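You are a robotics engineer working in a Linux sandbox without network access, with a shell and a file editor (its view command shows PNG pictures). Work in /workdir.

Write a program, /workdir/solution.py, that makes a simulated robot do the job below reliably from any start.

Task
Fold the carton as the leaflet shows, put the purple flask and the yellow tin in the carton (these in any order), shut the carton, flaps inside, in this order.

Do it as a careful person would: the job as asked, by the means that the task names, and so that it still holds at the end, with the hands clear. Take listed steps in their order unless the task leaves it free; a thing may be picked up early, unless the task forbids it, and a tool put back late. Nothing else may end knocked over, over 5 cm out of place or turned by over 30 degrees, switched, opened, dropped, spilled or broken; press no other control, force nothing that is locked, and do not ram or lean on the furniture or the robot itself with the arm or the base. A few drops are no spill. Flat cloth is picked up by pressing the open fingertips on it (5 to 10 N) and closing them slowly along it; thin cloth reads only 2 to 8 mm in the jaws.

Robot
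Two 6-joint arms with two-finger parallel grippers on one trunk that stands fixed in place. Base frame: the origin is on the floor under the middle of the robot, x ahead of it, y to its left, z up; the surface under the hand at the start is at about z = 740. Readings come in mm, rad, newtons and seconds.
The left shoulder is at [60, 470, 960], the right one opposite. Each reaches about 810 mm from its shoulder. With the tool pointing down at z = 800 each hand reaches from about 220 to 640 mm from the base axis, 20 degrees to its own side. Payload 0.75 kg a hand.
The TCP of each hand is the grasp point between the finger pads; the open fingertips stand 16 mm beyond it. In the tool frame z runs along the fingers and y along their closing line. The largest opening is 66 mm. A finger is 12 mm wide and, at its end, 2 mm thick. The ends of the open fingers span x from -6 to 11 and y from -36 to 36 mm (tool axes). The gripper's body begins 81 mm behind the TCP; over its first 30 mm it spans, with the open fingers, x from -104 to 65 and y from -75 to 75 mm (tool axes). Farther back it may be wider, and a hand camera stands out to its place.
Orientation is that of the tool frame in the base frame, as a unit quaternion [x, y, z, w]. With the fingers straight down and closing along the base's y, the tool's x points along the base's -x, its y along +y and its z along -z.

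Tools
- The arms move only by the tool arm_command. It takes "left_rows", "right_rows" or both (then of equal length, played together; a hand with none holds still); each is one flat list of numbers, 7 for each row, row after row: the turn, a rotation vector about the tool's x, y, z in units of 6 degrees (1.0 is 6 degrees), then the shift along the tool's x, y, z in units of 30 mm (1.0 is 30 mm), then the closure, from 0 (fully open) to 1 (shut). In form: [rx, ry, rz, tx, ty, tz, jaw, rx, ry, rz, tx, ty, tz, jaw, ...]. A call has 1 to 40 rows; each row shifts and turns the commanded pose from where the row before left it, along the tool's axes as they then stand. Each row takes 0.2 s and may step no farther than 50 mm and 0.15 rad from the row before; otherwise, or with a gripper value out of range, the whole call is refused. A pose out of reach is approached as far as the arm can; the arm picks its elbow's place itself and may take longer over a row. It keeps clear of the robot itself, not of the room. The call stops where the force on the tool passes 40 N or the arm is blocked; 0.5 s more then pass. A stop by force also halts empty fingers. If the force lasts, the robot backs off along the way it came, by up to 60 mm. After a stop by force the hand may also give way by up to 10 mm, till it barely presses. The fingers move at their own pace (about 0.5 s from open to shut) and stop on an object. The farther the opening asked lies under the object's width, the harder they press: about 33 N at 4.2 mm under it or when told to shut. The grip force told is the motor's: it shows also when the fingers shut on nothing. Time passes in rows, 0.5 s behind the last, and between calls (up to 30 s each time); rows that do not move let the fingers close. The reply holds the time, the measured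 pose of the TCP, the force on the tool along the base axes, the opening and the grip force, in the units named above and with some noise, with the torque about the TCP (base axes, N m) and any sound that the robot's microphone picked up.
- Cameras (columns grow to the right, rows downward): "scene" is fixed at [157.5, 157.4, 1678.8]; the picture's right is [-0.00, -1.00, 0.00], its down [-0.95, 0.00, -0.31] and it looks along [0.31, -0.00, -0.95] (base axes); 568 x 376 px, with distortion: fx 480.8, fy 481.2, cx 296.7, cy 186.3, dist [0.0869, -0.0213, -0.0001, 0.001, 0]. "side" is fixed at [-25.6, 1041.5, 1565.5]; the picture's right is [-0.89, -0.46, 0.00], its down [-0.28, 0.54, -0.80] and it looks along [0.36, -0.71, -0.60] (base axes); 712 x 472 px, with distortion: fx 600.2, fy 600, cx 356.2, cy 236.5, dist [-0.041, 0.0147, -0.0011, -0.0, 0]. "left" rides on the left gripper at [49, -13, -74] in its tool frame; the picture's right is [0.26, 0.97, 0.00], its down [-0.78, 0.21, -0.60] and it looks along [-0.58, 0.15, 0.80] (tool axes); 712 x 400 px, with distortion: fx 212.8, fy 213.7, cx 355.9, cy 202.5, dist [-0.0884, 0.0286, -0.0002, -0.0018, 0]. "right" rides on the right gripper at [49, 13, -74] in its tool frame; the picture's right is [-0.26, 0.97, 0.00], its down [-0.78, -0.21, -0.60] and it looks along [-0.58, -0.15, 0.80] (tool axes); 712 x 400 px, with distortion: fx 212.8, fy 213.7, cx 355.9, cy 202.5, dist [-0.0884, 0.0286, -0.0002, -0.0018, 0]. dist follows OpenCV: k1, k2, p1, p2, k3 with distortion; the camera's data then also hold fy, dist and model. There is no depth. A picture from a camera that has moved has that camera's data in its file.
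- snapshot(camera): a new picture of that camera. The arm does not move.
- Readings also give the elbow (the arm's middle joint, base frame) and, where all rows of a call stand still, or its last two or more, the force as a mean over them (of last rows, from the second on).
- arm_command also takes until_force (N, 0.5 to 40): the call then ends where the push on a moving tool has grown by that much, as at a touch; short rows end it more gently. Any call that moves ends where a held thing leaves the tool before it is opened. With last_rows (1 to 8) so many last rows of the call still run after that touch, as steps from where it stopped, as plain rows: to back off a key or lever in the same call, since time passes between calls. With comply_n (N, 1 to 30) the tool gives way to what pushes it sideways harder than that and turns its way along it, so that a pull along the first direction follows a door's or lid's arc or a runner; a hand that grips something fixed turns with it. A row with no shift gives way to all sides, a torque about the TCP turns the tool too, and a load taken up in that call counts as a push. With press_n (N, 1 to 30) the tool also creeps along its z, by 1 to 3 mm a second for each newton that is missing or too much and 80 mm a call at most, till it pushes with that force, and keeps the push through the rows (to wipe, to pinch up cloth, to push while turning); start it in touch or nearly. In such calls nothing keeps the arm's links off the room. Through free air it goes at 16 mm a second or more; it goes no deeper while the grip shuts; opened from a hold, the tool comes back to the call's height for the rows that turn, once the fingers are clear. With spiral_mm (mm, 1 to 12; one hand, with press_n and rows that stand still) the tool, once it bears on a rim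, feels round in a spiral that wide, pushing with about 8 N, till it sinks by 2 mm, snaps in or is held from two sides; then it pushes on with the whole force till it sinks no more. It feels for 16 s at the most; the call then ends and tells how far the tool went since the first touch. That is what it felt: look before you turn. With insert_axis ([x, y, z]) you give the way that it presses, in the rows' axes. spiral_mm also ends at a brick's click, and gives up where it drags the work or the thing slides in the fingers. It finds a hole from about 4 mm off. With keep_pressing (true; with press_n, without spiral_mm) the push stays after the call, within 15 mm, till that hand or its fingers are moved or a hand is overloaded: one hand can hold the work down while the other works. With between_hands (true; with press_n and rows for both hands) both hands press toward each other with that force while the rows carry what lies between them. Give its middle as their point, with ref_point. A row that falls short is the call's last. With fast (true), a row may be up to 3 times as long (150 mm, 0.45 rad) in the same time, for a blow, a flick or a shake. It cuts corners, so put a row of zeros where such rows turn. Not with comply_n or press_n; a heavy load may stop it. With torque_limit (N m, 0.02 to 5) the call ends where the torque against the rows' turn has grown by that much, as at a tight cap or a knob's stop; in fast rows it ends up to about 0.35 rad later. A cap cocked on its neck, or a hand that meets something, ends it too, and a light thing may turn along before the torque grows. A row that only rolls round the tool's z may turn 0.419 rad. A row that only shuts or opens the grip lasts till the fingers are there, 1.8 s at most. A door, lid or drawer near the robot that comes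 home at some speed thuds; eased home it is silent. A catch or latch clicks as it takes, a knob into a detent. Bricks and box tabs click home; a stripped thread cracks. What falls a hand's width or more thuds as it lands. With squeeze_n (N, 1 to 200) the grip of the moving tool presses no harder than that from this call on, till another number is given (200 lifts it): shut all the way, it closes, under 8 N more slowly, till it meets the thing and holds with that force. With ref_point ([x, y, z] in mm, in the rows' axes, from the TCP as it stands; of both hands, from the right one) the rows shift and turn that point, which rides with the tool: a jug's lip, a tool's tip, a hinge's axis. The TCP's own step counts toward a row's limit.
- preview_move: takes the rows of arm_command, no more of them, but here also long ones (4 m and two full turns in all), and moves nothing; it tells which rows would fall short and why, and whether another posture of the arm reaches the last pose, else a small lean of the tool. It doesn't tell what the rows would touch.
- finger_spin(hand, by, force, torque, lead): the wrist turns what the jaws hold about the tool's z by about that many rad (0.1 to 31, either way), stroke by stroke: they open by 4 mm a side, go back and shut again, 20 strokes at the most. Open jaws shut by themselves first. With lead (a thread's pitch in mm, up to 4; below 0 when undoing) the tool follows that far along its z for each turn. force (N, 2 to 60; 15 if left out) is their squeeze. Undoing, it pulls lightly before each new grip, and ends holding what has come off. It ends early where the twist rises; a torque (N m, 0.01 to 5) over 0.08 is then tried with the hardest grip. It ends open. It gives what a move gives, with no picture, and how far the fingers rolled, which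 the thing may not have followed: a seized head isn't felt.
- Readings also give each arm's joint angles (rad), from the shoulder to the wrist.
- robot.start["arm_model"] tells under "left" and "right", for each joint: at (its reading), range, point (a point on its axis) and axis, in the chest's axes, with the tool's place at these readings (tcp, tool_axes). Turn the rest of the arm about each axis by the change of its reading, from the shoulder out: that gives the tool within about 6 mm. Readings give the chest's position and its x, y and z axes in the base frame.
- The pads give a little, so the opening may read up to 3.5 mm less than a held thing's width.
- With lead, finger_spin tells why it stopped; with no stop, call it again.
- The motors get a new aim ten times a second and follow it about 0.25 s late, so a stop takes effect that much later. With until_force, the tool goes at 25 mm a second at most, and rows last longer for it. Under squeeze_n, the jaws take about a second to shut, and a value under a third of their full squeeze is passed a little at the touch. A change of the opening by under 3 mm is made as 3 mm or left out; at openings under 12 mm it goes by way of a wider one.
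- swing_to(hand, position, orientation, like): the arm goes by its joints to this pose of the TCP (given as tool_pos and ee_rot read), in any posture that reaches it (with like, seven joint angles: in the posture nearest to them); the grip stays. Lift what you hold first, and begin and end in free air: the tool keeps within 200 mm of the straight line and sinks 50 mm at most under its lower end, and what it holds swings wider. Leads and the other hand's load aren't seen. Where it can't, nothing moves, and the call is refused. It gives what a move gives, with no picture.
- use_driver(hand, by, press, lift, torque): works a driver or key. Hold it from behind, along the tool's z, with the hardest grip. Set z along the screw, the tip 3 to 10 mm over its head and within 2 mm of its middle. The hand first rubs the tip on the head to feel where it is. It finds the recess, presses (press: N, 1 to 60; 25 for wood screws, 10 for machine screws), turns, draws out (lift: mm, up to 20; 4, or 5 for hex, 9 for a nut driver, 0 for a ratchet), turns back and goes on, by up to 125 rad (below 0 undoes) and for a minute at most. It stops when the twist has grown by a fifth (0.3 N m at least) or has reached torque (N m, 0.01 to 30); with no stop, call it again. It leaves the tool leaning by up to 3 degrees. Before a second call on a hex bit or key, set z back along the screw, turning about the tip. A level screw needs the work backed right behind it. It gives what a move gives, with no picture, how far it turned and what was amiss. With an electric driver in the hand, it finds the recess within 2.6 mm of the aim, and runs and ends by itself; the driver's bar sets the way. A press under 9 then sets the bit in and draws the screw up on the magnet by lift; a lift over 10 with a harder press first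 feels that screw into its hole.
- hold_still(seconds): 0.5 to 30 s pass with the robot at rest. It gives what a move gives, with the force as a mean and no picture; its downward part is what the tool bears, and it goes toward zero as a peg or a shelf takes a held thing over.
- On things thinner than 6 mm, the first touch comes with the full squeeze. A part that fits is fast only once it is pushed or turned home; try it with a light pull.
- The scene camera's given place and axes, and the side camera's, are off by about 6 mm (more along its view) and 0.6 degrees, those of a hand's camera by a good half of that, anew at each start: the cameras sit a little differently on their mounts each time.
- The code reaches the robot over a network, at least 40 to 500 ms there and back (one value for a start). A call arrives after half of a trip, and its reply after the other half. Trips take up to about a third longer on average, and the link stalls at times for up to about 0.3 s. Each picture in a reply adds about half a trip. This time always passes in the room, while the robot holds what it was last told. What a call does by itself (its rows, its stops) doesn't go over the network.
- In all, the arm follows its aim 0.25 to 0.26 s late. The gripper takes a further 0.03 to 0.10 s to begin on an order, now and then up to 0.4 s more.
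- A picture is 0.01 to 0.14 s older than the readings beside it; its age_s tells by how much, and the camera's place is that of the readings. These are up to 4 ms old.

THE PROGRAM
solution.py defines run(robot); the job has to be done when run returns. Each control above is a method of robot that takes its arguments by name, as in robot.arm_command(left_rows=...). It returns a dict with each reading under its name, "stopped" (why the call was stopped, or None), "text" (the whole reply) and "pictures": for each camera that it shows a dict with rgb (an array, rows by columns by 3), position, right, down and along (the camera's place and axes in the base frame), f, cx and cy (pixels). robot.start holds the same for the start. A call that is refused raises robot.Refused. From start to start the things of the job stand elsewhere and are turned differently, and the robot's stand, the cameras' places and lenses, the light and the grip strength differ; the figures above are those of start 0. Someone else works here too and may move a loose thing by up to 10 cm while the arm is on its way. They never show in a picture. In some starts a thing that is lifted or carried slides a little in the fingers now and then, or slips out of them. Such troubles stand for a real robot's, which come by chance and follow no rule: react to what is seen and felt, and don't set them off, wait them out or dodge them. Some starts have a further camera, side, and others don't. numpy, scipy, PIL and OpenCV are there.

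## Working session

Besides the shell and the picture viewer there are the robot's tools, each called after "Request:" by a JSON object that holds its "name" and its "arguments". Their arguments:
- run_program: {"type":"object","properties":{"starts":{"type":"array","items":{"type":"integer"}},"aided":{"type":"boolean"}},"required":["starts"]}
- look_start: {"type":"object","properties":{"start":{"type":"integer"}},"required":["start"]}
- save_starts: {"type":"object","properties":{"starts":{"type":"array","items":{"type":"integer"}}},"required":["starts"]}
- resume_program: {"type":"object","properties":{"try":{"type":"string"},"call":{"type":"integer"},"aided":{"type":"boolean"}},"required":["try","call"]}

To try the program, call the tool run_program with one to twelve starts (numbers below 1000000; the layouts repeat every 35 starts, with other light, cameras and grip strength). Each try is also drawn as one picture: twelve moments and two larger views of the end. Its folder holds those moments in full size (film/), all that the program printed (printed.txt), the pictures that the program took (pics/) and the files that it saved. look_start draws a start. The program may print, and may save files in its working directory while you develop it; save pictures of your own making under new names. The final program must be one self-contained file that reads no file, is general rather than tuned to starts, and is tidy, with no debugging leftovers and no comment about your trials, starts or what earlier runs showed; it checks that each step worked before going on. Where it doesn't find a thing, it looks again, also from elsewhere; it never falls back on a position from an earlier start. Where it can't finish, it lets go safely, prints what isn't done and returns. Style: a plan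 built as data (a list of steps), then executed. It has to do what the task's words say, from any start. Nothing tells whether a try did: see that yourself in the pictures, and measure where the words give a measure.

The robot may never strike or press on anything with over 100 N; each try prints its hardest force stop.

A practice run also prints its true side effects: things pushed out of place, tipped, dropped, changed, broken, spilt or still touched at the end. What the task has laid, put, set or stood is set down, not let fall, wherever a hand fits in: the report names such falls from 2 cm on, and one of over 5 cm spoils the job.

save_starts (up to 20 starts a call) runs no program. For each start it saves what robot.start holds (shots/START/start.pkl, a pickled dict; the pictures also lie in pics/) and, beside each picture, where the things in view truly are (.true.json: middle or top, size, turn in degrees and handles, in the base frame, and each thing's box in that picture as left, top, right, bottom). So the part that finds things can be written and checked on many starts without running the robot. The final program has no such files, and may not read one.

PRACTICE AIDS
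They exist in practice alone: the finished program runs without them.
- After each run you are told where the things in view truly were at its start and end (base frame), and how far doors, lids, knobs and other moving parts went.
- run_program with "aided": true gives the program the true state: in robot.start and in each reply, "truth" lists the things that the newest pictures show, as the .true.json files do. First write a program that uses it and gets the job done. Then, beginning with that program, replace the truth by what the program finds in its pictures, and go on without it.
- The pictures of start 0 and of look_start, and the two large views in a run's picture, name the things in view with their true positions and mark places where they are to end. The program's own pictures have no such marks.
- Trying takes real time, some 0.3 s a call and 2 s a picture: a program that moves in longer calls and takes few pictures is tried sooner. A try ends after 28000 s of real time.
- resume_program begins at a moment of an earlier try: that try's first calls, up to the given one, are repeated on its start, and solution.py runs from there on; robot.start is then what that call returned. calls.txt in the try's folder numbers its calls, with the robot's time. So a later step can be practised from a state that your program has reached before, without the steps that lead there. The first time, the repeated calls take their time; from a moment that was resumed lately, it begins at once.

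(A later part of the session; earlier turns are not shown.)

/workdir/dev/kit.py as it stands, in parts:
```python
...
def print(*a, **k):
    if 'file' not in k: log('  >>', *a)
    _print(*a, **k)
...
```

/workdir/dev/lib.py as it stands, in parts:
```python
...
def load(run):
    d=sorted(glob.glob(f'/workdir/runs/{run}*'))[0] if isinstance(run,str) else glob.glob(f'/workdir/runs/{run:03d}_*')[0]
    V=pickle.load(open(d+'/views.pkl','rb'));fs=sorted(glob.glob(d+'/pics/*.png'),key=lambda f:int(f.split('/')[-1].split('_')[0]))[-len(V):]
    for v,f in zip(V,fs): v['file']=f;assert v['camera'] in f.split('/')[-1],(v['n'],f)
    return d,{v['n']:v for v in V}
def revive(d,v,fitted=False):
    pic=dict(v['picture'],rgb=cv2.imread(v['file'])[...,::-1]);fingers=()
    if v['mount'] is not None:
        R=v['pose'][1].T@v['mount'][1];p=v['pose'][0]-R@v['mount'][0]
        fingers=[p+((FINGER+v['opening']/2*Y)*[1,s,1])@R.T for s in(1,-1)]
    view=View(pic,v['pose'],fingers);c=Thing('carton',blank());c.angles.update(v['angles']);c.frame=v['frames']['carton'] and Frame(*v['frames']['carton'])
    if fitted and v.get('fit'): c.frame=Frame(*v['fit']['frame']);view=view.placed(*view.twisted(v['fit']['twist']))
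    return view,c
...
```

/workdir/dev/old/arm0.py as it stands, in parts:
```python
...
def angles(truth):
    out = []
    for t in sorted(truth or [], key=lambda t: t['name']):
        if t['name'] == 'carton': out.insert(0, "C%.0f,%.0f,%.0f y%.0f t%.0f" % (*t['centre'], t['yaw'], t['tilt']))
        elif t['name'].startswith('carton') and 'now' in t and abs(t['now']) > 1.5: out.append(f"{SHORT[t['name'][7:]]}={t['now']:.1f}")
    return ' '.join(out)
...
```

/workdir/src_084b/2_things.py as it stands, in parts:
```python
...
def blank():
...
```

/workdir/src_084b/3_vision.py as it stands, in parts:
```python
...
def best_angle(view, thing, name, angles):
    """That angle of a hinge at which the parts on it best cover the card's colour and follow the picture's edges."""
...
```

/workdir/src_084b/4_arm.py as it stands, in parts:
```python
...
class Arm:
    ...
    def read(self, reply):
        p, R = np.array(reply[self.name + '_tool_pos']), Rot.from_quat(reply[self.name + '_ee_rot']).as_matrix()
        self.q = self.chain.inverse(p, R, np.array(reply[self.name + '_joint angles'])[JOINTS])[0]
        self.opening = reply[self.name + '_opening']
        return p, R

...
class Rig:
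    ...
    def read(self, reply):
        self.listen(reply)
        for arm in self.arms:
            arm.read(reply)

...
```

```bash
cd /workdir; for s in 3 12; do echo "== $s"; awk '/STEP 16/,/END/' runs/084_start$s/log.txt | cut -c1-200; done
```

```text
== 3
336 1076s STEP 16 shut the carton, flaps inside
337 1082s   r(-85 -61 61) e(-0 -2 1) F(4 9 -7) o24.6/24   
338 1082s   look right (356.6 -27.7 -2.2) err(1.6 -2.7 -1.2) 191/0 tw(0.1 0.5 0.1)
339 1085s   r(-81 -22 23) e(-0 -2 1) F(4 10 -9) o24.6/24   
340 1089s   l(-1 286 20) e(-1 1 -0) F(-1 0 0) o0.0/0 r(-81 -22 22) e(-1 -2 0) F(2 6 -12) o1.8/0  carton=357,-25,748,-1,5 pflask=391,-26,766,3,5 ytin=329,-2,760,116,5 
342 1099s   l(4 -24 111) e(4 -0 2) F(-1 1 -1) o0.0/0  lid=56 
343 1104s   held 
344 1105s   r(-81 -22 23) e(-1 -2 1) F(4 10 -10) o1.8/0   
345 1107s   r(-81 -21 24) e(-0 -1 2) F(4 9 -11) o24.0/24  carton=351,-31,741,-4,0 pflask=392,-27,756,3,0 ytin=328,-5,756,114,0 lid=52 
346 1114s   l(1 -30 75) e(1 -1 -1) F(-2 4 0) o0.0/0 r(-0 -142 96) e(-0 -2 1) F(3 6 -6) o24.0/24  lid=70 back=91 
347 1114s   look right (355.6 -34.0 -3.8) err(4.6 -2.0 0.2) 89/4 tw(0.0 0.6 0.5)
348 1122s   l(3 76 31) e(3 1 -1) F(-2 1 2) o0.0/0 r(0 -74 74) e(0 -0 1) F(0 1 -2) o24.0/24  carton=352,-33,741,-4,0 pflask=392,-29,756,3,0 flap=62 
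349 1124s   l(3 75 31) e(3 -0 -1) F(-1 -2 3) o0.0/0 r(2 -64 63) e(2 -4 -1) F(2 10 -6) o24.6/24  ytin=329,-7,756,115,0 lid=76 flap=96 
350 1126s   r(1 -66 44) e(1 -3 -1) F(1 7 -4) o24.3/24  carton=352,-35,742,-4,0 pflask=392,-31,756,3,0 lid=86 back=88 
351 1129s   l(2 76 30) e(2 0 -2) F(-2 2 3) o0.0/0 r(-2 -52 42) e(-2 -2 1) F(0 0 -6) o23.7/24  pflask=391,-33,756,3,0 ytin=328,-9,756,113,0 lid=93 flap=86 
352 1133s   held 
354 1146s   held 
355 1150s   r(-1 -21 137) e(-1 -1 2) F(0 0 -0) o66.0/66   
356 1150s   look right (353.0 -37.4 -4.6) err(2.0 -1.4 0.4) 135/0 tw(0.6 0.4 1.1)
356 1150s   measure lid 90.0 true 93
356 1150s   measure far wing 64.5 true 101
356 1150s   measure near wing 63.0 true 96
357 1155s   >> ok to 17
358 1155s   >> END carton=351,-36,741,-5,0 pflask=392,-33,756,3,0 ytin=328,-8,756,113,0 fwing=101 lid=93 flap=86 back=87 fbear=89 ffear=90 nwing=96 inner=94 top=85 nbear=89 fside=89 nside=89 front=89 
== 12
311 983s STEP 16 shut the carton, flaps inside
312 989s   r(-86 -60 59) e(-1 -1 -1) F(3 4 -2) o23.8/24   
313 989s   look right (368.0 -21.8 1.3) err(4.0 2.2 0.3) 155/0 tw(-0.7 -0.1 -0.6)
314 992s   r(-82 -21 21) e(-2 -1 -1) F(2 3 -1) o23.8/24   
315 996s   l(1 284 20) e(1 -1 -0) F(-1 2 2) o0.0/0 r(-82 -20 20) e(-2 -0 -2) F(-2 -4 -2) o1.9/0  carton=366,-23,747,2,4 pflask=401,-18,765,-10,4 ytin=335,-2,760,132,4 
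317 1005s   l(7 -24 111) e(7 -0 1) F(-3 2 1) o0.0/0  carton=367,-26,746,0,4 pflask=402,-21,763,-11,4 ytin=336,-4,759,130,4 lid=56 
318 1010s   held pflask=402,-23,762,-12,3
319 1011s   r(-83 -20 21) e(-2 -0 -1) F(0 -1 1) o1.9/0   
320 1013s   r(-83 -19 23) e(-3 1 1) F(1 -1 -0) o23.9/24  carton=362,-31,741,-3,0 pflask=402,-24,756,-13,0 ytin=335,-6,756,128,0 lid=53 
321 1020s   l(2 -31 73) e(2 -2 -4) F(-2 4 3) o0.0/0 r(-1 -140 95) e(-1 -0 -0) F(0 0 0) o23.9/24  carton=362,-33,741,-2,0 pflask=401,-26,756,-12,0 ytin=335,-8,756,129,0 lid=71 back=91 flap=45 top=82 
322 1020s   look right (367.8 -30.3 -1.1) err(5.8 2.7 0.9) 85/4 tw(-0.4 0.7 0.4)
323 1027s   l(3 75 29) e(3 -0 -3) F(-5 6 7) o0.0/0 r(-0 -73 74) e(-0 1 1) F(0 -0 0) o24.0/24  flap=58 
324 1029s   l(3 74 30) e(3 -2 -2) F(-5 4 7) o0.0/0 r(0 -63 64) e(0 -2 0) F(2 8 -4) o24.4/24  lid=74 flap=102 
325 1032s   r(0 -64 44) e(0 -1 0) F(1 6 -3) o24.2/24  carton=362,-36,742,-2,0 pflask=402,-29,756,-12,0 ytin=335,-11,756,129,0 lid=84 back=88 flap=106 
326 1035s   l(1 75 28) e(1 -0 -4) F(-5 7 7) o0.0/0 r(-2 -51 42) e(-2 -1 1) F(2 2 -9) o23.5/24  lid=93 flap=86 
327 1038s   held 
329 1052s   held 
330 1055s   r(-3 -19 135) e(-3 1 0) F(-0 -2 3) o65.8/66   
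331 1055s   look right (364.7 -33.4 -1.9) err(3.7 2.6 1.1) 155/0 tw(0.6 0.1 0.4)
331 1055s   measure lid 91.5 true 93
331 1055s   measure far wing 61.5 true 100
331 1055s   measure near wing 64.5 true 95
332 1060s   >> ok to 17
333 1060s   >> END carton=361,-36,741,-3,0 pflask=401,-30,756,-13,0 ytin=334,-11,756,129,0 lid=93 back=87 fwing=100 flap=86 nwing=95 fbear=89 nbear=90 fside=89 nside=89 front=89 ffear=90 top=82 inner=
```

```bash
cd /workdir; awk '/def raise_lid/,/def tuck_flap/' src_069/7_job.py | head -24; for d in runs/069_* runs/084_*; do echo -n "${d#runs/} "; awk '/STEP .* shut the carton/,/END/' $d/log.txt | grep -E "flap=|lid=" | grep -v END | sed -E 's/^[0-9]+ [0-9]+s +//; s/(carton|pflask|ytin|[fn][a-z]+ear|[fn]side|[fn]wing|inner|top)=[^ ]*//g; s/l\([^)]*\) e\([^)]*\) F\([^)]*\) o[^ ]*//; s/F\([^)]*\) o[^ ]*//; s/  +/ /g' | head -7 | tr '\n' '|' | cut -c1-260; echo; done 2>/dev/null | grep "|"
```

```text
    def raise_lid(self):
        """The right hand holds the near wall while the left one pushes the lid over, nearly down."""
        left, right = self.rig.arms

        def pinch(back):
            R = self.frame.R @ attitude(Y, 42, -Y)
            return self.frame(-81.5, -22, 20) - back * R[:, 2], R

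        right.swing(*pinch(130), TIP, 24)
        right.to(*pinch(55))
        right.wait(2)
        self.eyes.look(right)
        right.to(*pinch(0), step=8)
        right.wait(2)
        self.rig.play()
        right.to(gap=0)
        right.wait(4)
        right.to(force=-6 * Z)
        left.swing(self.frame(0, 320, 140), self.frame.R @ attitude(-Y, 46, -X), TIP, 0)
        f = self.frame
        left.to(f(0, 305, 70))
        left.to(f(0, 285, 20))
        self.rig.play()
        for slope in range(14, 147, 6):
069_start1  lid=53 back=91 | r(0 -141 95) e(0 -1 0) lid=72 flap=48 | r(0 -73 73) e(0 1 -0) flap=54 | r(3 -65 62) e(3 -4 -1) lid=78 back=89 flap=82 |r(2 -66 43) e(2 -3 -1) lid=85 flap=93 | r(-4 -50 42) e(-4 -0 1) lid=93 back=87 flap=86 |
069_start10  lid=53 back=91 | r(-1 -141 97) e(-1 -1 2) lid=71 flap=43 | r(1 -73 74) e(1 1 1) lid=69 flap=60 | r(2 -61 64) e(2 -1 1) flap=111 |r(1 -64 43) e(1 -1 -1) lid=80 flap=113 | r(-1 -51 40) e(-1 -1 -1) lid=93 back=87 flap=86 |
069_start11  lid=52 back=91 | r(0 -140 95) e(0 0 -0) lid=69 | r(1 -73 73) e(1 1 0) flap=56 | r(2 -62 63) e(2 -1 -0) lid=73 flap=96 |r(1 -63 44) e(1 -0 -1) lid=82 flap=100 | r(-1 -50 40) e(-1 0 -0) lid=93 flap=86 back=87 |
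069_start12  lid=50 back=91 flap=11 |r(-82 -24 17) e(-1 -2 -3) lid=52 | r(-2 -141 91) e(-2 -1 -4) lid=70 | r(-2 -73 71) e(-2 2 -3) flap=13 | r(-2 -59 62) e(-2 1 -2) lid=75 back=87 flap=7 |r(-2 -63 41) e(-2 -0 -3) lid=84 flap=-10 | r(-3 -50 40) e(-3 0 -1) lid=89 back=90 fl
069_start2  back=91 lid=54 | r(2 -142 93) e(2 -2 -2) lid=72 flap=44 | r(1 -71 71) e(1 2 -1) flap=55 | r(3 -64 62) e(3 -4 -2) back=88 lid=79 flap=80 |r(2 -65 42) e(2 -3 -3) back=86 lid=86 flap=94 | r(-0 -51 40) e(-0 -1 -1) lid=93 flap=86 |
069_start5  back=91 lid=53 | r(3 -139 93) e(3 1 -2) lid=72 | r(2 -72 72) e(2 3 -1) flap=59 | r(3 -61 61) e(3 -0 -2) flap=106 |r(2 -63 42) e(2 -0 -2) lid=81 | r(-1 -51 41) e(-1 -1 0) back=87 lid=93 flap=86 |
069_start6  lid=54 back=91 | r(2 -142 94) e(2 -2 -1) lid=71 flap=44 | r(2 -74 72) e(2 -1 -0) lid=69 flap=65 | r(2 -65 62) e(2 -5 -1) lid=74 flap=101 |r(3 -67 44) e(3 -4 0) lid=81 flap=105 | r(0 -54 40) e(0 -4 -1) lid=93 back=87 flap=86 |
069_start8  lid=53 back=91 | r(-1 -140 97) e(-1 -0 2) lid=71 flap=44 | r(1 -74 73) e(1 -0 0) flap=60 | r(3 -64 64) e(3 -3 1) lid=76 back=89 flap=92 |r(1 -67 43) e(1 -5 -1) lid=87 back=87 flap=90 | r(-2 -52 40) e(-2 -2 -0) lid=93 flap=86 |
069_start9  back=91 lid=53 | r(2 -142 96) e(2 -2 1) flap=48 lid=71 | r(3 -74 74) e(3 -0 1) flap=57 | r(4 -64 63) e(4 -4 0) flap=89 lid=74 |r(4 -65 44) e(4 -3 0) flap=95 lid=80 | r(1 -53 41) e(1 -3 -0) flap=86 back=87 lid=93 |
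084_start0  back=91 lid=56 |r(-80 -18 23) e(1 2 1) lid=53 | r(1 -140 94) e(1 -0 -1) lid=70 | r(2 -73 74) e(2 1 0) flap=59 | r(4 -64 63) e(4 -3 -0) back=88 lid=79 flap=85 |r(3 -65 43) e(3 -3 -1) back=86 lid=87 flap=92 | r(-1 -50 41) e(-1 -0 0) lid=93 flap=86 |
084_start12  lid=56 |r(-83 -19 23) e(-3 1 1) lid=53 | r(-1 -140 95) e(-1 -0 -0) lid=71 back=91 flap=45 | r(-0 -73 74) e(-0 1 1) flap=58 | r(0 -63 64) e(0 -2 0) lid=74 flap=102 |r(0 -64 44) e(0 -1 0) lid=84 back=88 flap=106 | r(-2 -51 42) e(-2 -1 1) lid=93 flap=86 |
084_start15  back=91 lid=55 |r(-82 -15 23) e(-1 5 0) lid=52 | r(-1 -139 93) e(-1 1 -2) lid=69 | r(0 -72 72) e(0 2 -1) flap=61 | r(-0 -60 62) e(-0 0 -2) lid=77 flap=98 |r(1 -63 43) e(1 -0 -1) back=88 lid=85 flap=94 | r(-2 -50 42) e(-2 0 1) back=87 lid=93 flap=86 |
084_start16  back=91 lid=54 |r(-83 -17 25) e(-2 3 3) lid=51 | r(-1 -137 95) e(-1 3 -0) lid=69 | r(-2 -70 74) e(-2 4 1) flap=58 | r(-1 -59 64) e(-1 2 1) lid=71 flap=108 |r(-1 -61 44) e(-1 2 0) lid=79 flap=114 | r(-4 -48 40) e(-4 2 -1) lid=90 flap=91 |
084_start17  back=91 lid=55 |r(-81 -19 25) e(-0 1 3) lid=52 | r(-1 -141 96) e(-1 -1 1) lid=71 flap=44 | r(1 -73 74) e(1 1 1) flap=56 | r(2 -63 64) e(2 -2 1) back=89 lid=76 flap=94 |r(2 -64 44) e(2 -2 -0) lid=85 flap=97 | r(-0 -52 41) e(-0 -2 1) back=87 lid=93 flap=86 |
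084_start18  back=91 lid=56 |r(-82 -20 23) e(-2 0 1) lid=53 | r(-2 -141 94) e(-2 -1 -1) lid=71 flap=49 | r(-0 -73 73) e(-0 1 0) flap=60 | r(0 -63 63) e(0 -2 -1) lid=75 flap=96 |r(1 -65 44) e(1 -2 -1) back=89 lid=84 | r(-1 -51 42) e(-1 -1 1) back=87 lid=93 flap=86 |
084_start19  back=91 lid=55 |r(-80 -19 22) e(1 1 -0) lid=52 | r(1 -141 95) e(1 -1 -0) lid=70 | r(3 -73 73) e(3 1 0) flap=59 | r(4 -63 63) e(4 -2 -1) back=88 lid=78 flap=85 |r(3 -63 52) e(3 -0 8) lid=80 flap=89 | r(4 -43 68) e(4 7 27) back=85 lid=83 flap=85 |
084_start3  lid=56 |r(-81 -21 24) e(-0 -1 2) lid=52 | r(-0 -142 96) e(-0 -2 1) lid=70 back=91 | r(0 -74 74) e(0 -0 1) flap=62 | r(2 -64 63) e(2 -4 -1) lid=76 flap=96 |r(1 -66 44) e(1 -3 -1) lid=86 back=88 | r(-2 -52 42) e(-2 -2 1) lid=93 flap=86 |
084_start4  lid=55 back=91 |r(-82 -17 24) e(-2 3 2) lid=52 | r(-1 -138 95) e(-1 2 0) lid=69 flap=50 | r(1 -72 74) e(1 2 1) flap=62 | r(1 -62 63) e(1 -1 -0) lid=75 flap=95 |r(-0 -63 43) e(-0 -1 -1) lid=84 | r(-2 -50 42) e(-2 0 2) lid=93 back=87 flap=86 |
084_start7  back=91 lid=55 |r(-80 -20 21) e(1 0 -1) lid=52 | r(-0 -140 92) e(-0 -0 -3) lid=70 | r(2 -74 72) e(2 0 -1) flap=58 | r(5 -65 61) e(5 -4 -2) lid=78 flap=80 |r(4 -65 43) e(4 -2 -1) lid=83 flap=94 | r(-0 -50 42) e(-0 0 1) back=87 lid=94 flap=84 |
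```

```bash
cd /workdir; ls -l --time-style=full-iso runs/085_start13 runs/086_start13 | awk '{print $7,$9}'; awk '/STEP 11/,/STEP 12/' runs/084_start4/log.txt | cut -c1-150 | head -64
```

```text
 
 
00:00:00.000000000 calls.txt
22:49:39.920217044 film
00:00:00.000000000 film.png
22:49:08.144218471 log.txt
22:49:08.109117043 pics
22:49:08.144218471 printed.txt
22:35:19.249523158 solution.py
22:47:13.160229808 start.pkl
22:47:13.220579678 state8.pkl
22:49:08.149771640 views.pkl
 
 
 
00:00:00.000000000 calls.txt
23:08:51.652165321 film
00:00:00.000000000 film.png
23:08:19.212166778 log.txt
23:08:19.184645447 pics
23:08:19.212166778 printed.txt
22:58:26.765573385 solution.py
23:07:05.754921242 start.pkl
23:07:05.813155609 state7.pkl
23:08:18.067128519 state8.pkl
23:08:19.218846694 views.pkl
195 601s STEP 11 fold the lid's wings
196 608s   l(9 185 82) e(9 -15 32) F(4 -0 -33) o12.3/12   
197 608s   look left (365.9 -50.6 0.7) err(2.9 -7.6 -0.3) 149/1 tw(-0.8 -0.2 -0.7)
198 614s   l(5 186 23) e(5 -14 20) F(1 7 -29) o12.3/12 r(-0 20 49) e(-0 -0 -1) F(-2 -2 3) o11.8/12   
199 614s   look right (367.0 -46.5 0.8) err(4.0 -3.5 -0.2) 65/0 tw(0.2 -0.5 1.2)
201 628s    carton=359,-23,742,0,0 
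202 628s   look scene (362.3 -31.0 0.0) err(3.3 -8.0 0.0) 539/0 tw(0.0 0.0 0.0)
202 628s   spot scene carton (362.3 -31.0 0.0) err(3.3 -8.0 0.0)
203 633s   r(0 128 46) e(0 -2 -4) F(-0 0 2) o29.8/30   
204 633s   look right (361.0 -30.3 -0.2) err(2.0 -7.3 -0.2) 95/0 tw(-0.2 -0.6 -1.3)
205 642s   l(122 181 59) e(10 -14 34) F(2 3 -21) o65.7/66 r(2 131 3) e(2 1 -0) F(-3 -6 -16) o29.8/30   
206 642s   look left (361.1 -27.7 0.2) err(2.1 -4.7 0.2) 100/0 tw(-0.8 -0.3 -0.6)
207 646s   l(99 184 9) e(-8 -11 9) F(3 4 -25) o62.9/63   
208 647s   l(99 184 8) e(-8 -11 8) F(3 4 -24) o59.9/60   
209 648s   l(99 184 9) e(-7 -11 9) F(5 2 -27) o56.8/56   
210 650s   l(98 185 8) e(-8 -10 8) F(2 4 -23) o52.8/53   
211 651s   l(99 184 8) e(-8 -11 8) F(2 4 -23) o49.8/50   
212 652s   l(99 184 9) e(-8 -11 9) F(3 4 -24) o46.7/47   
213 654s   l(98 184 8) e(-8 -11 8) F(4 4 -25) o43.9/44   
214 655s   l(99 185 8) e(-8 -10 8) F(5 2 -27) o40.9/40   
215 658s   l(122 180 40) e(11 -15 34) F(7 -1 -26) o65.7/66   
216 659s   l(122 180 60) e(10 -15 35) F(5 1 -25) o65.7/66   
217 659s   look left (361.3 -27.5 0.1) err(3.3 -3.5 0.1) 97/0 tw(-0.6 0.1 -0.7)
218 663s   l(99 184 10) e(-7 -11 10) F(3 3 -26) o62.7/63   
219 664s   l(100 184 8) e(-7 -11 8) F(2 4 -23) o59.7/60   
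220 666s   l(99 184 8) e(-7 -11 8) F(3 3 -25) o56.6/56   
221 667s   l(99 185 8) e(-8 -10 8) F(2 4 -23) o52.6/53   
222 668s   l(98 185 8) e(-9 -10 8) F(3 3 -24) o49.8/50   
223 669s   l(99 185 7) e(-8 -10 7) F(2 4 -23) o46.7/47   
224 671s   l(98 184 8) e(-8 -11 8) F(3 4 -24) o43.7/44   
225 672s   l(98 184 9) e(-8 -11 9) F(3 4 -24) o40.7/40   
226 675s   l(123 180 52) e(11 -15 33) F(6 0 -24) o65.7/66   
227 676s   l(124 179 60) e(11 -16 35) F(4 2 -25) o65.7/66   
228 676s   look left (360.9 -27.9 0.1) err(2.9 -3.9 0.1) 97/0 tw(-0.6 0.3 -0.8)
229 680s   l(99 183 10) e(-7 -12 10) F(3 4 -26) o62.7/63   
230 681s   l(100 184 10) e(-7 -11 10) F(4 2 -28) o59.7/60   
231 683s   l(99 184 8) e(-7 -11 8) F(3 3 -25) o56.6/56   
232 684s   l(100 184 9) e(-7 -11 9) F(3 3 -25) o53.8/53   
233 685s   l(99 185 9) e(-8 -10 9) F(3 3 -24) o49.8/50   
234 686s   l(99 185 9) e(-7 -10 9) F(3 4 -24) o46.7/47   
235 688s   l(99 184 8) e(-7 -11 8) F(3 4 -24) o43.7/44   
236 689s   l(99 184 8) e(-7 -11 8) F(3 4 -24) o40.7/40   
237 692s   l(123 180 52) e(11 -15 33) F(6 -0 -25) o65.7/66   
238 693s   l(123 180 60) e(11 -15 35) F(5 1 -25) o65.7/66   
239 693s   look left (360.9 -28.3 0.1) err(2.9 -4.3 0.1) 97/0 tw(-0.6 0.1 -0.3)
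240 697s   l(100 182 10) e(-7 -13 10) F(3 4 -26) o62.7/63   
241 698s   l(100 183 9) e(-6 -12 9) F(2 4 -25) o59.7/60   
242 700s   l(100 184 8) e(-7 -11 8) F(2 4 -23) o56.6/56   
243 701s   l(100 184 8) e(-6 -11 8) F(3 3 -25) o53.8/53   
244 702s   l(99 183 8) e(-7 -12 8) F(2 4 -24) o49.8/50   
245 703s   l(99 184 8) e(-8 -11 8) F(2 4 -24) o46.7/47   
246 705s   l(99 184 8) e(-7 -11 8) F(2 4 -23) o43.7/44   
247 706s   l(99 183 8) e(-7 -12 8) F(4 3 -26) o40.7/40   
248 709s   l(123 179 41) e(12 -16 35) F(7 -1 -26) o65.5/66   
249 710s   l(123 179 60) e(11 -16 35) F(4 1 -25) o65.5/66   
250 710s   look left (360.5 -28.5 0.1) err(2.5 -4.5 0.1) 96/0 tw(-0.6 0.2 -0.8)
251 714s   l(99 183 10) e(-8 -12 10) F(4 3 -27) o62.5/63   
252 716s   l(100 183 9) e(-6 -12 9) F(3 3 -26) o59.7/60   
253 717s   l(100 183 9) e(-6 -12 9) F(2 4 -24) o56.6/56   
254 718s   l(100 182 9) e(-6 -13 9) F(2 4 -24) o53.6/53   
255 719s   l(100 182 9) e(-7 -13 9) F(3 4 -26) o49.6/50   
256 720s   l(99 183 8) e(-7 -12 8) F(2 5 -23) o46.5/47   
257 722s   l(99 183 9) e(-8 -12 9) F(3 4 -25) o43.5/44   
258 723s   l(100 183 9) e(-7 -12 9) F(2 4 -24) o40.7/40   
```

```bash
cd /workdir; awk '/STEP 8/,/STEP 11/' runs/084_start4/log.txt | cut -c1-190; awk '/STEP 8/,/STEP 11/' runs/084_start7/log.txt | cut -c1-190 | grep -A3 '!'; awk '/STEP 11/,/STEP 12/' runs/084_start7/log.txt | cut -c1-150 | head -12; sed -n '168,180p' runs/084_start4/calls.txt | cut -c1-330
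```

```text
163 520s STEP 8 raise the front wall and roll it over the ears
164 525s   l(-3 41 45) e(-3 1 -5) F(-1 4 5) o18.2/18   
165 525s   look left (366.1 -44.1 1.1) err(4.1 -6.1 0.1) 49/1 tw(-0.3 0.3 -0.6)
166 531s   l(-1 39 3) e(-1 -1 -0) F(-2 5 -16) o18.2/18 r(0 -165 44) e(0 0 -1) F(0 0 -0) o65.9/66   
167 531s   look right (365.5 -44.3 0.9) err(2.5 -5.3 -0.1) 171/6 tw(0.1 0.3 0.3)
168 538s   r(-1 -73 27) e(-1 2 -1) F(-1 2 0) o47.7/44  top=61 front=90 nfear=97 ffear=96 
169 539s   r(-2 -73 28) e(-2 2 -0) F(-0 2 -0) o37.4/37   
170 541s   r(-2 -74 26) e(-2 1 -2) F(-1 -0 -3) o30.8/31  inner=5 top=88 nfear=100 nside=89 fside=89 ffear=99 
171 543s   r(-1 -74 26) e(-1 1 -1) F(-2 -1 -4) o30.6/29  inner=14 top=98 nfear=97 nside=92 fside=92 ffear=97 
172 545s   r(-0 -73 22) e(-0 3 -0) F(-1 1 -8) o28.3/29  inner=32 top=99 nfear=95 ffear=95 
173 546s   r(0 -73 14) e(0 4 0) F(-1 1 -6) o28.9/29  inner=44 
174 548s   r(1 -73 9) e(1 4 3) F(-1 2 -7) o30.0/29  inner=46 
175 550s   r(2 -74 8) e(2 3 2) F(-2 -1 1) o21.7/20  inner=71 top=89 front=88 nfear=89 nside=89 fside=89 ffear=89 
176 551s    ! arm_command stopped in row 4 (right hand): the held thing left the tool; the commanded pose is now the measured one
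179 555s   r(1 -62 7) e(1 4 1) F(-1 -4 -4) o16.5/17  inner=107 top=70 
180 557s   r(1 -62 7) e(1 3 1) F(-0 -3 -5) o14.4/14   
181 559s    ! arm_command heard: click, click
181 559s    ! arm_command stopped in row 4 (right hand): the held thing left the tool; the commanded pose is now the measured one
182 559s    ! swing_to stopped (right hand): the held thing left the tool; the commanded pose is now the measured one
184 563s   r(-0 -67 4) e(-0 -1 -2) F(0 -1 -3) o10.8/11  carton=362,-40,742,1,0 inner=97 top=84 front=91 
185 565s   r(-0 -67 4) e(-0 -1 -2) F(0 -1 -3) o10.3/8   
186 567s   r(0 -66 3) e(0 -0 -3) F(0 -1 -3) o13.7/11   
187 569s   r(-0 -70 4) e(-0 -5 -2) F(0 0 -2) o12.9/14  carton=362,-44,742,1,0 
189 585s   r(-0 -60 135) e(-0 0 -0) F(-0 -0 0) o65.9/66  inner=95 
190 585s   look right (364.7 -48.5 0.3) err(2.7 -5.5 -0.7) 67/0 tw(-0.3 0.4 0.3)
190 585s   measure front 88.5 true 89
191 589s STEP 9 lock the tabs
192 593s   r(0 -67 100) e(0 2 -0) F(-0 -1 0) o59.9/60   
193 593s   look right (364.7 -48.5 0.3) err(2.7 -5.5 -0.7) 204/0 tw(-0.4 -0.2 0.6)
194 601s STEP 10 make room for the lid
195 601s   look scene (365.8 -51.2 0.4) err(2.8 -8.2 -0.6) 526/0 tw(0.0 0.0 0.0)
195 601s   spot scene carton (365.8 -51.2 0.4) err(2.8 -8.2 -0.6)
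195 601s   spot scene yellow tin (527.5 -192.5 0.0) err(2.5 -6.5 0.0)
195 601s   spot scene purple flask (532.0 -72.5 179.0) err(3.2 -7.5 -2.0)
195 601s STEP 11 fold the lid's wings
187 617s    ! arm_command stopped in row 4 (right hand): the held thing left the tool; the commanded pose is now the measured one
188 618s    ! swing_to stopped (right hand): the held thing left the tool; the commanded pose is now the measured one
190 620s   r(-1 -74 14) e(-1 3 0) F(-0 2 -6) o29.7/29  ffear=92 inner=45 nfear=92 
191 621s   r(-1 -74 7) e(-1 3 1) F(0 2 -6) o30.5/29   
192 624s   r(-1 -73 7) e(-1 4 1) F(-1 -1 1) o23.8/20  carton=363,-35,742,2,1 front=88 ffear=90 inner=58 nfear=90 
--
206 652s    ! arm_command heard: click, click
206 652s   r(1 -70 4) e(1 -4 -2) F(-0 -0 -2) o13.2/14  carton=365,-43,741,2,0 inner=98 
207 654s   r(1 -70 4) e(1 -4 -2) F(-0 -0 -2) o11.3/11   
208 656s   r(1 -70 5) e(1 -4 -1) F(0 0 -3) o9.7/8  carton=365,-41,741,2,0 top=82 
218 693s STEP 11 fold the lid's wings
219 700s   r(-1 128 48) e(-1 -2 -2) F(1 2 1) o30.0/30   
220 700s   look right (362.9 -42.7 1.6) err(-2.1 -4.7 -0.4) 94/1 tw(-0.2 -0.5 -1.2)
221 708s   l(122 180 60) e(10 -15 35) F(6 -1 -27) o65.9/66 r(0 129 2) e(0 -1 -0) F(-1 -1 -19) o30.0/30   
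222 708s   look left (364.1 -40.2 1.8) err(-0.9 -2.2 -0.2) 96/0 tw(-0.9 -0.4 -0.1)
223 713s   l(100 185 12) e(-7 -10 12) F(6 -1 -33) o62.9/63   
224 714s   l(101 186 12) e(-5 -9 12) F(5 -1 -32) o59.9/60   
225 716s   l(100 186 12) e(-6 -9 12) F(6 -2 -33) o55.9/56   
226 717s   l(100 186 11) e(-7 -9 11) F(5 -0 -31) o52.9/53   
227 719s   l(100 186 12) e(-6 -9 12) F(6 -1 -32) o50.0/50   
228 720s   l(100 186 11) e(-6 -9 11) F(5 0 -29) o47.0/47   
229 721s   l(100 186 11) e(-6 -9 11) F(6 -1 -31) o44.0/44   
168 537.8 s arm_command
169 539.4 s arm_command
170 541.4 s arm_command
171 542.8 s arm_command
172 544.8 s arm_command
173 546.2 s arm_command
174 547.7 s arm_command
175 549.7 s arm_command
176 551.4 s arm_command
177 552.3 s swing_to
178 553.7 s swing_to
179 555.0 s arm_command
180 556.8 s arm_command
```

```bash
cd /workdir; awk '/STEP 11/,/STEP 12/' runs/084_start19/log.txt | cut -c1-170 | grep -vE "o(6[0-9]|5[5-9])\.[0-9]/(63|60|56) *$" | head -60; grep -h -B3 "passed its limit" runs/084_start{14,17,19,4}/log.txt | grep -v ">>" | cut -c1-150 | head -60
```

```text
194 612s STEP 11 fold the lid's wings
195 618s   l(0 200 48) e(0 -0 -2) F(-2 3 6) o11.9/12   
196 618s   look left (298.8 33.9 0.0) err(-1.2 -2.1 0.0) 34/1 tw(-0.6 0.2 -0.5)
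197 626s   l(2 200 2) e(2 -0 -1) F(-3 4 -5) o11.6/12 r(-2 21 49) e(-2 1 -1) F(-0 -3 2) o12.2/12   
198 626s   look right (297.3 34.5 0.1) err(-1.7 -2.5 0.1) 39/4 tw(0.4 -0.3 -0.0)
200 641s    carton=358,-14,742,0,0 
201 641s   look scene (358.1 -18.5 -0.3) err(0.1 -4.5 -0.3) 530/0 tw(0.0 0.0 0.0)
201 641s   spot scene carton (358.1 -18.5 -0.3) err(0.1 -4.5 -0.3)
202 647s   r(1 131 49) e(1 1 -1) F(-1 -3 1) o29.9/30   
203 647s   look right (356.6 -17.8 -0.7) err(-1.4 -3.8 -0.7) 97/1 tw(-0.2 -0.4 -0.6)
204 655s   l(112 193 24) e(-1 -2 -1) F(-2 2 3) o65.6/66 r(-0 130 2) e(-0 -0 -0) F(0 1 -20) o29.9/30   
205 655s   look left (356.4 -15.7 -0.1) err(-1.6 -0.7 0.9) 82/0 tw(-1.2 0.1 -1.0)
209 663s   l(104 197 -0) e(-3 2 -0) F(-1 -1 -18) o57.5/53   
210 666s   l(47 197 2) e(-2 2 -1) F(-5 1 -15) o57.1/48  fwing=5 
211 668s   l(111 196 6) e(-1 1 0) F(1 -1 -1) o64.6/66  fwing=1 
212 670s   l(113 195 26) e(0 0 1) F(0 -1 -1) o64.6/66   
213 670s   look left (356.0 -15.2 0.5) err(-1.0 -0.2 0.5) 78/0 tw(-1.1 0.4 -0.9)
217 677s   l(105 196 -0) e(-2 1 -0) F(-1 -1 -19) o57.5/53   
218 682s   l(50 199 2) e(1 4 -1) F(-7 -0 -17) o43.9/44  carton=357,-14,742,2,0 fwing=9 
219 685s   l(110 195 17) e(-2 -0 -1) F(1 0 1) o66.0/66   
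220 687s   l(114 196 24) e(1 1 -1) F(-2 1 3) o66.0/66   
221 687s   look left (354.9 -14.7 2.0) err(-2.1 -0.7 0.0) 71/2 tw(-1.2 0.3 -0.8)
225 695s   l(105 196 -0) e(-1 1 -0) F(-1 -1 -19) o57.8/53   
226 700s   l(52 199 2) e(3 4 -1) F(-7 -2 -19) o46.2/44  carton=358,-13,742,4,0 fwing=37 
227 703s   l(109 198 17) e(-3 3 -2) F(3 -2 -1) o66.0/66  fwing=15 
228 705s   l(113 195 25) e(1 -0 0) F(-0 0 0) o66.0/66   
229 705s   look left (354.4 -13.3 3.8) err(-3.6 -0.3 -0.2) 78/0 tw(-1.6 0.2 -0.8)
230 712s   l(57 195 9) e(-1 -0 -1) F(-2 0 -6) o66.0/66 r(4 126 2) e(-8 2 -1) F(8 5 -22) o30.3/30  carton=361,-12,742,5,0 fwing=163 
231 718s   held fwing=171
232 722s   l(87 196 69) e(2 1 -1) F(0 -1 -1) o66.0/66 r(4 127 2) e(-8 2 -0) F(4 2 -21) o30.3/30  fwing=99 
233 727s   l(-111 195 23) e(1 -0 -2) F(-3 3 7) o66.0/66   
234 727s   look left (356.1 -15.0 4.3) err(-4.9 -3.0 -0.7) 51/0 tw(-0.9 1.0 -1.4)
235 729s    ! arm_command left hand out of reach, approached as far as the arm can: row 5 (row 5: the arm would meet the robot's body; short by 8.0 mm and 0.017 rad)
235 729s   >> Trouble with "fold the lid's wings": a move went out of reach
238 733s   l(-110 195 2) e(-1 0 -0) F(0 0 1) o66.0/66 r(4 128 4) e(0 0 1) F(0 1 -1) o40.8/40   
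241 744s   look scene (360.4 -17.6 5.1) err(0.4 -5.6 0.1) 594/0 tw(0.0 0.0 0.0)
241 744s   spot scene carton (360.4 -17.6 5.1) err(0.4 -5.6 0.1)
242 748s   l(2 192 135) e(2 2 -0) F(-1 -1 0) o66.0/66   
243 748s   look left (359.7 -16.9 5.1) err(-0.3 -4.9 0.1) 214/0 tw(0.1 -0.3 0.6)
243 748s   measure far wing 100.5 true 99
243 748s   measure near wing 6.0 true 0
244 756s   l(-1 201 49) e(-1 1 -1) F(-1 1 3) o12.2/12   
245 756s   look left (361.2 -16.1 4.8) err(1.2 -4.1 -0.2) 47/1 tw(0.4 -0.4 0.6)
246 763s   l(1 201 3) e(1 1 1) F(-1 -0 -10) o11.9/12 r(-1 19 51) e(-1 -1 1) F(1 2 -1) o12.2/12   
247 763s   look right (360.7 -13.5 5.1) err(-0.3 -0.5 0.1) 54/0 tw(0.4 -0.4 0.9)
249 776s    carton=365,-19,742,2,0 
250 776s   look scene (364.6 -24.4 2.5) err(-0.4 -5.4 0.5) 599/0 tw(0.0 0.0 0.0)
250 776s   spot scene carton (364.6 -24.4 2.5) err(-0.4 -5.4 0.5)
251 782s   r(-3 130 49) e(-3 0 -1) F(-0 -2 1) o29.6/30   
252 782s   look right (362.4 -22.7 2.0) err(-2.6 -3.7 0.0) 80/1 tw(-0.4 -0.7 -0.4)
253 791s   l(-115 196 25) e(-3 1 -0) F(1 1 3) o66.0/66 r(0 131 3) e(0 1 -0) F(-2 -5 -16) o29.2/30   
254 791s   look left (361.1 -22.2 2.2) err(-3.9 -3.2 0.2) 50/0 tw(-0.2 0.6 -1.1)
258 799s   l(-106 198 -1) e(1 3 -1) F(1 -2 -16) o56.4/53   
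259 801s   l(-49 198 1) e(1 3 -2) F(2 -1 -17) o56.4/46  nwing=4 
260 803s   l(-113 197 6) e(-2 2 0) F(2 -2 -3) o66.0/66  nwing=2 
261 805s   l(-113 196 24) e(-0 1 -1) F(-0 0 2) o66.0/66   
262 805s   look left (360.6 -22.4 1.9) err(-3.4 -2.4 -0.1) 51/0 tw(-0.3 0.9 -1.4)
266 812s   l(-106 199 -1) e(0 4 -1) F(1 -2 -16) o56.1/53   
267 818s   l(-50 199 1) e(-0 4 -1) F(6 -2 -18) o53.0/42  nwing=31 
268 820s   l(-112 196 19) e(-1 1 0) F(0 -0 0) o66.0/66  carton=364,-21,742,2,0 nwing=12 
113 329s   l(-120 27 0) e(-0 2 0) F(4 -1 -19) o57.8/56   
114 330s   l(-119 27 1) e(1 2 1) F(3 -2 -19) o56.0/53   
115 335s   l(-63 25 4) e(1 0 1) F(8 -1 -22) o53.5/46  nside=31 PEAK33
116 336s    ! arm_command stopped in row 2 (left hand): the force on the tool passed its limit at 41 N (the readings are from after the stop); the com
116 336s   l(-122 26 24) e(3 1 1) F(0 -3 -7) o62.5/66  nside=11 
--
100 288s   l(-119 23 1) e(0 -2 1) F(3 1 -17) o53.8/53   
101 290s   l(-119 23 1) e(1 -2 1) F(3 -0 -20) o53.4/50   
102 295s   l(-65 23 3) e(1 -2 0) F(7 2 -19) o50.9/43  nside=32 PEAK33
103 296s    ! arm_command stopped in row 2 (left hand): the force on the tool passed its limit at 42 N (the readings are from after the stop); the com
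103 296s   l(-121 23 24) e(4 -2 1) F(0 -1 -6) o59.9/66  carton=369,73,741,0,0 nside=12 
--
285 878s   l(-1 279 1) e(-1 -1 1) F(-0 -2 -16) o54.1/53   
286 880s   l(-1 279 1) e(-1 -1 1) F(-0 -0 -15) o53.7/50  flap=2 
287 885s   l(-1 226 3) e(-1 -0 1) F(1 -7 -21) o49.6/44  flap=32 PEAK32
288 886s    ! arm_command stopped in row 2 (left hand): the force on the tool passed its limit at 43 N (the readings are from after the stop); the com
288 886s   l(-1 279 19) e(-1 -6 -0) F(3 -1 -6) o54.4/66  flap=12 
--
363 1141s   l(-1 77 31) e(-1 2 -1) F(1 -3 -1) o0.0/0 r(3 -73 73) e(3 1 0) F(-2 -3 2) o23.8/24  flap=59 
364 1143s   l(-0 77 31) e(-0 1 -1) F(0 -5 -0) o0.0/0 r(4 -63 63) e(4 -2 -1) F(-2 5 -0) o24.5/24  back=88 lid=78 flap=85 
365 1146s   r(3 -63 52) e(3 -0 8) F(2 9 -10) o24.5/24  lid=80 flap=89 
366 1149s    ! arm_command stopped in row 13 (right hand): the force on the tool passed its limit at 40 N (the readings are from after the stop); the 
366 1149s   l(-2 80 28) e(-2 4 -4) F(-0 -2 2) o0.0/0 r(4 -43 68) e(4 7 27) F(3 3 -28) o23.5/24  carton=360,-34,741,-1,0 pflask=398,-25,756,0,0 ytin=33
--
373 1164s   measure near wing 64.5 true 94
374 1172s   r(0 -49 103) e(0 3 3) F(1 0 -3) o59.8/60   
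375 1172s   look right (358.0 -40.7 0.8) err(-2.0 -1.7 0.8) 227/0 tw(-0.2 0.1 -0.0)
376 1175s    ! arm_command stopped in row 14 (right hand): the force on the tool passed its limit at 44 N (the readings are from after the stop); the 
376 1175s   r(3 -43 69) e(37 386 -161) F(-87 -439 414) o60.2/66  carton=365,-32,741,0,0 pflask=404,-21,756,1,0 ytin=341,-2,756,-161,0 inner=85 top=94 
--
383 1188s   measure near wing 64.5 true 94
384 1195s   r(-3 -50 100) e(-3 2 0) F(0 -2 2) o59.8/60   
385 1195s   look right (362.2 -34.6 -0.1) err(-1.8 -2.6 -0.1) 208/3 tw(0.0 -0.2 -0.0)
386 1198s    ! arm_command stopped in row 8 (right hand): the force on the tool passed its limit at 46 N (the readings are from after the stop); the c
386 1198s   r(3 -45 69) e(35 390 -161) F(-80 -435 403) o60.2/66  carton=369,-26,741,-1,0 pflask=407,-16,756,0,0 ytin=345,4,756,-161,0 
--
393 1210s   measure near wing 63.0 true 94
394 1217s   r(1 -50 100) e(1 2 -0) F(-2 -3 2) o59.8/60   
395 1217s   look right (366.2 -28.5 -0.7) err(-1.8 -2.5 0.3) 210/3 tw(0.2 -0.3 -0.2)
396 1220s    ! arm_command stopped in row 10 (right hand): the force on the tool passed its limit at 48 N (the readings are from after the stop); the 
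396 1220s   r(3 -45 69) e(34 397 -161) F(-76 -434 393) o60.2/66  carton=372,-20,741,-1,0 pflask=411,-10,756,0,0 ytin=348,10,756,-162,0 
--
317 858s   l(-106 194 0) e(0 -1 0) F(2 1 -15) o55.3/53   
318 859s   l(-106 193 1) e(1 -2 1) F(1 0 -17) o55.1/50  nwing=3 
319 864s   l(-52 194 3) e(-0 -1 -0) F(7 2 -17) o50.7/41  nwing=32 
320 865s    ! arm_command stopped in row 1 (left hand): the force on the tool passed its limit at 43 N (the readings are from after the stop); the com
320 865s   l(-106 194 17) e(6 -1 -2) F(-0 0 -1) o55.5/66  nwing=12 
```

```bash
cd /workdir; cat > tmp/fin.py <<'E'
exec(open('/workdir/dev/lib.py').read())
for run in sorted(glob.glob('/workdir/runs/084_*')+glob.glob('/workdir/runs/069_start12')):
    d,V=load(run.split('/')[-1])
    for n,v in V.items():
        if 'lid' in v['measured']:
            view,c=revive(d,v,True);T={k:t['now'] for k,t in v['truth'].items() if k in blank()}
            out=[]
            for name,hi in(('lid',96),('flap',90),('far wing',100),('near wing',100)):
                c.angles[name]=best_angle(view,c,name,np.arange(0,hi+1,1.5));out.append('%s %.0f/%.0f'%(name,c.angles[name],T.get(name,999)))
            print(run[14:],n,*out, bool(v.get('fit')))
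E
python3 tmp/fin.py; tail -12 runs/084_start19/log.txt | cut -c1-150
```

```text
069_start12 318 lid 0/51 flap 42/-28 far wing 100/101 near wing 0/95 True
069_start12 346 lid 0/55 flap 72/-34 far wing 0/101 near wing 0/94 False
069_start12 367 lid 0/56 flap 74/-42 far wing 0/101 near wing 0/92 False
069_start12 374 lid 0/56 flap 54/-42 far wing 96/101 near wing 0/92 True
084_start0 358 lid 92/93 flap 90/85 far wing 63/100 near wing 64/96 True
084_start12 331 lid 92/93 flap 90/86 far wing 62/100 near wing 64/95 True
084_start15 359 lid 90/93 flap 90/86 far wing 63/100 near wing 66/97 True
084_start16 364 lid 92/91 flap 90/89 far wing 58/101 near wing 64/96 True
084_start17 363 lid 90/93 flap 90/86 far wing 63/100 near wing 66/94 True
084_start18 335 lid 90/93 flap 88/86 far wing 63/100 near wing 64/96 True
084_start19 373 lid 81/83 flap 69/85 far wing 48/99 near wing 64/94 True
084_start19 383 lid 78/83 flap 87/85 far wing 57/99 near wing 64/94 True
084_start19 393 lid 78/83 flap 87/85 far wing 57/99 near wing 63/94 True
084_start19 403 lid 78/83 flap 87/85 far wing 56/98 near wing 64/94 True
084_start3 356 lid 90/93 flap 90/86 far wing 64/101 near wing 63/96 True
084_start4 439 lid 88/93 flap 90/86 far wing 66/100 near wing 68/96 True
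084_start7 446 lid 88/94 flap 86/83 far wing 68/100 near wing 63/96 True
396 1220s   r(3 -45 69) e(34 397 -161) F(-76 -434 393) o60.2/66  carton=372,-20,741,-1,0 pflask=411,-10,756,0,0 ytin=348,10,756,-162,0 
396 1220s   >> Trouble with "shut the carton, flaps inside": a move was cut short: stopped in row 10 (right hand): the force on the tool passed its li
399 1224s   r(3 -44 70) e(0 1 1) F(0 -0 -1) o66.0/66   
401 1228s   look scene (369.8 -23.4 -1.2) err(-2.2 -3.4 -0.2) 330/1 tw(0.0 0.0 0.0)
401 1228s   spot scene carton (369.8 -23.4 -1.2) err(-2.2 -3.4 -0.2)
402 1232s   r(-0 -23 135) e(-0 -3 -0) F(-1 -1 3) o66.0/66   
403 1232s   look right (369.8 -22.0 -1.5) err(-2.2 -2.0 -0.5) 54/0 tw(-0.0 -0.3 0.0)
403 1232s   measure lid 120.0 true 83
403 1232s   measure far wing 52.5 true 98
403 1232s   measure near wing 117.0 true 94
404 1237s   >> ok to 17
405 1237s   >> END carton=372,-20,741,-1,0 pflask=411,-10,756,0,0 ytin=348,10,756,-162,0 back=85 nbear=89 lid=83 nwing=94 nside=90 fbear=89 fwing=98 i
```

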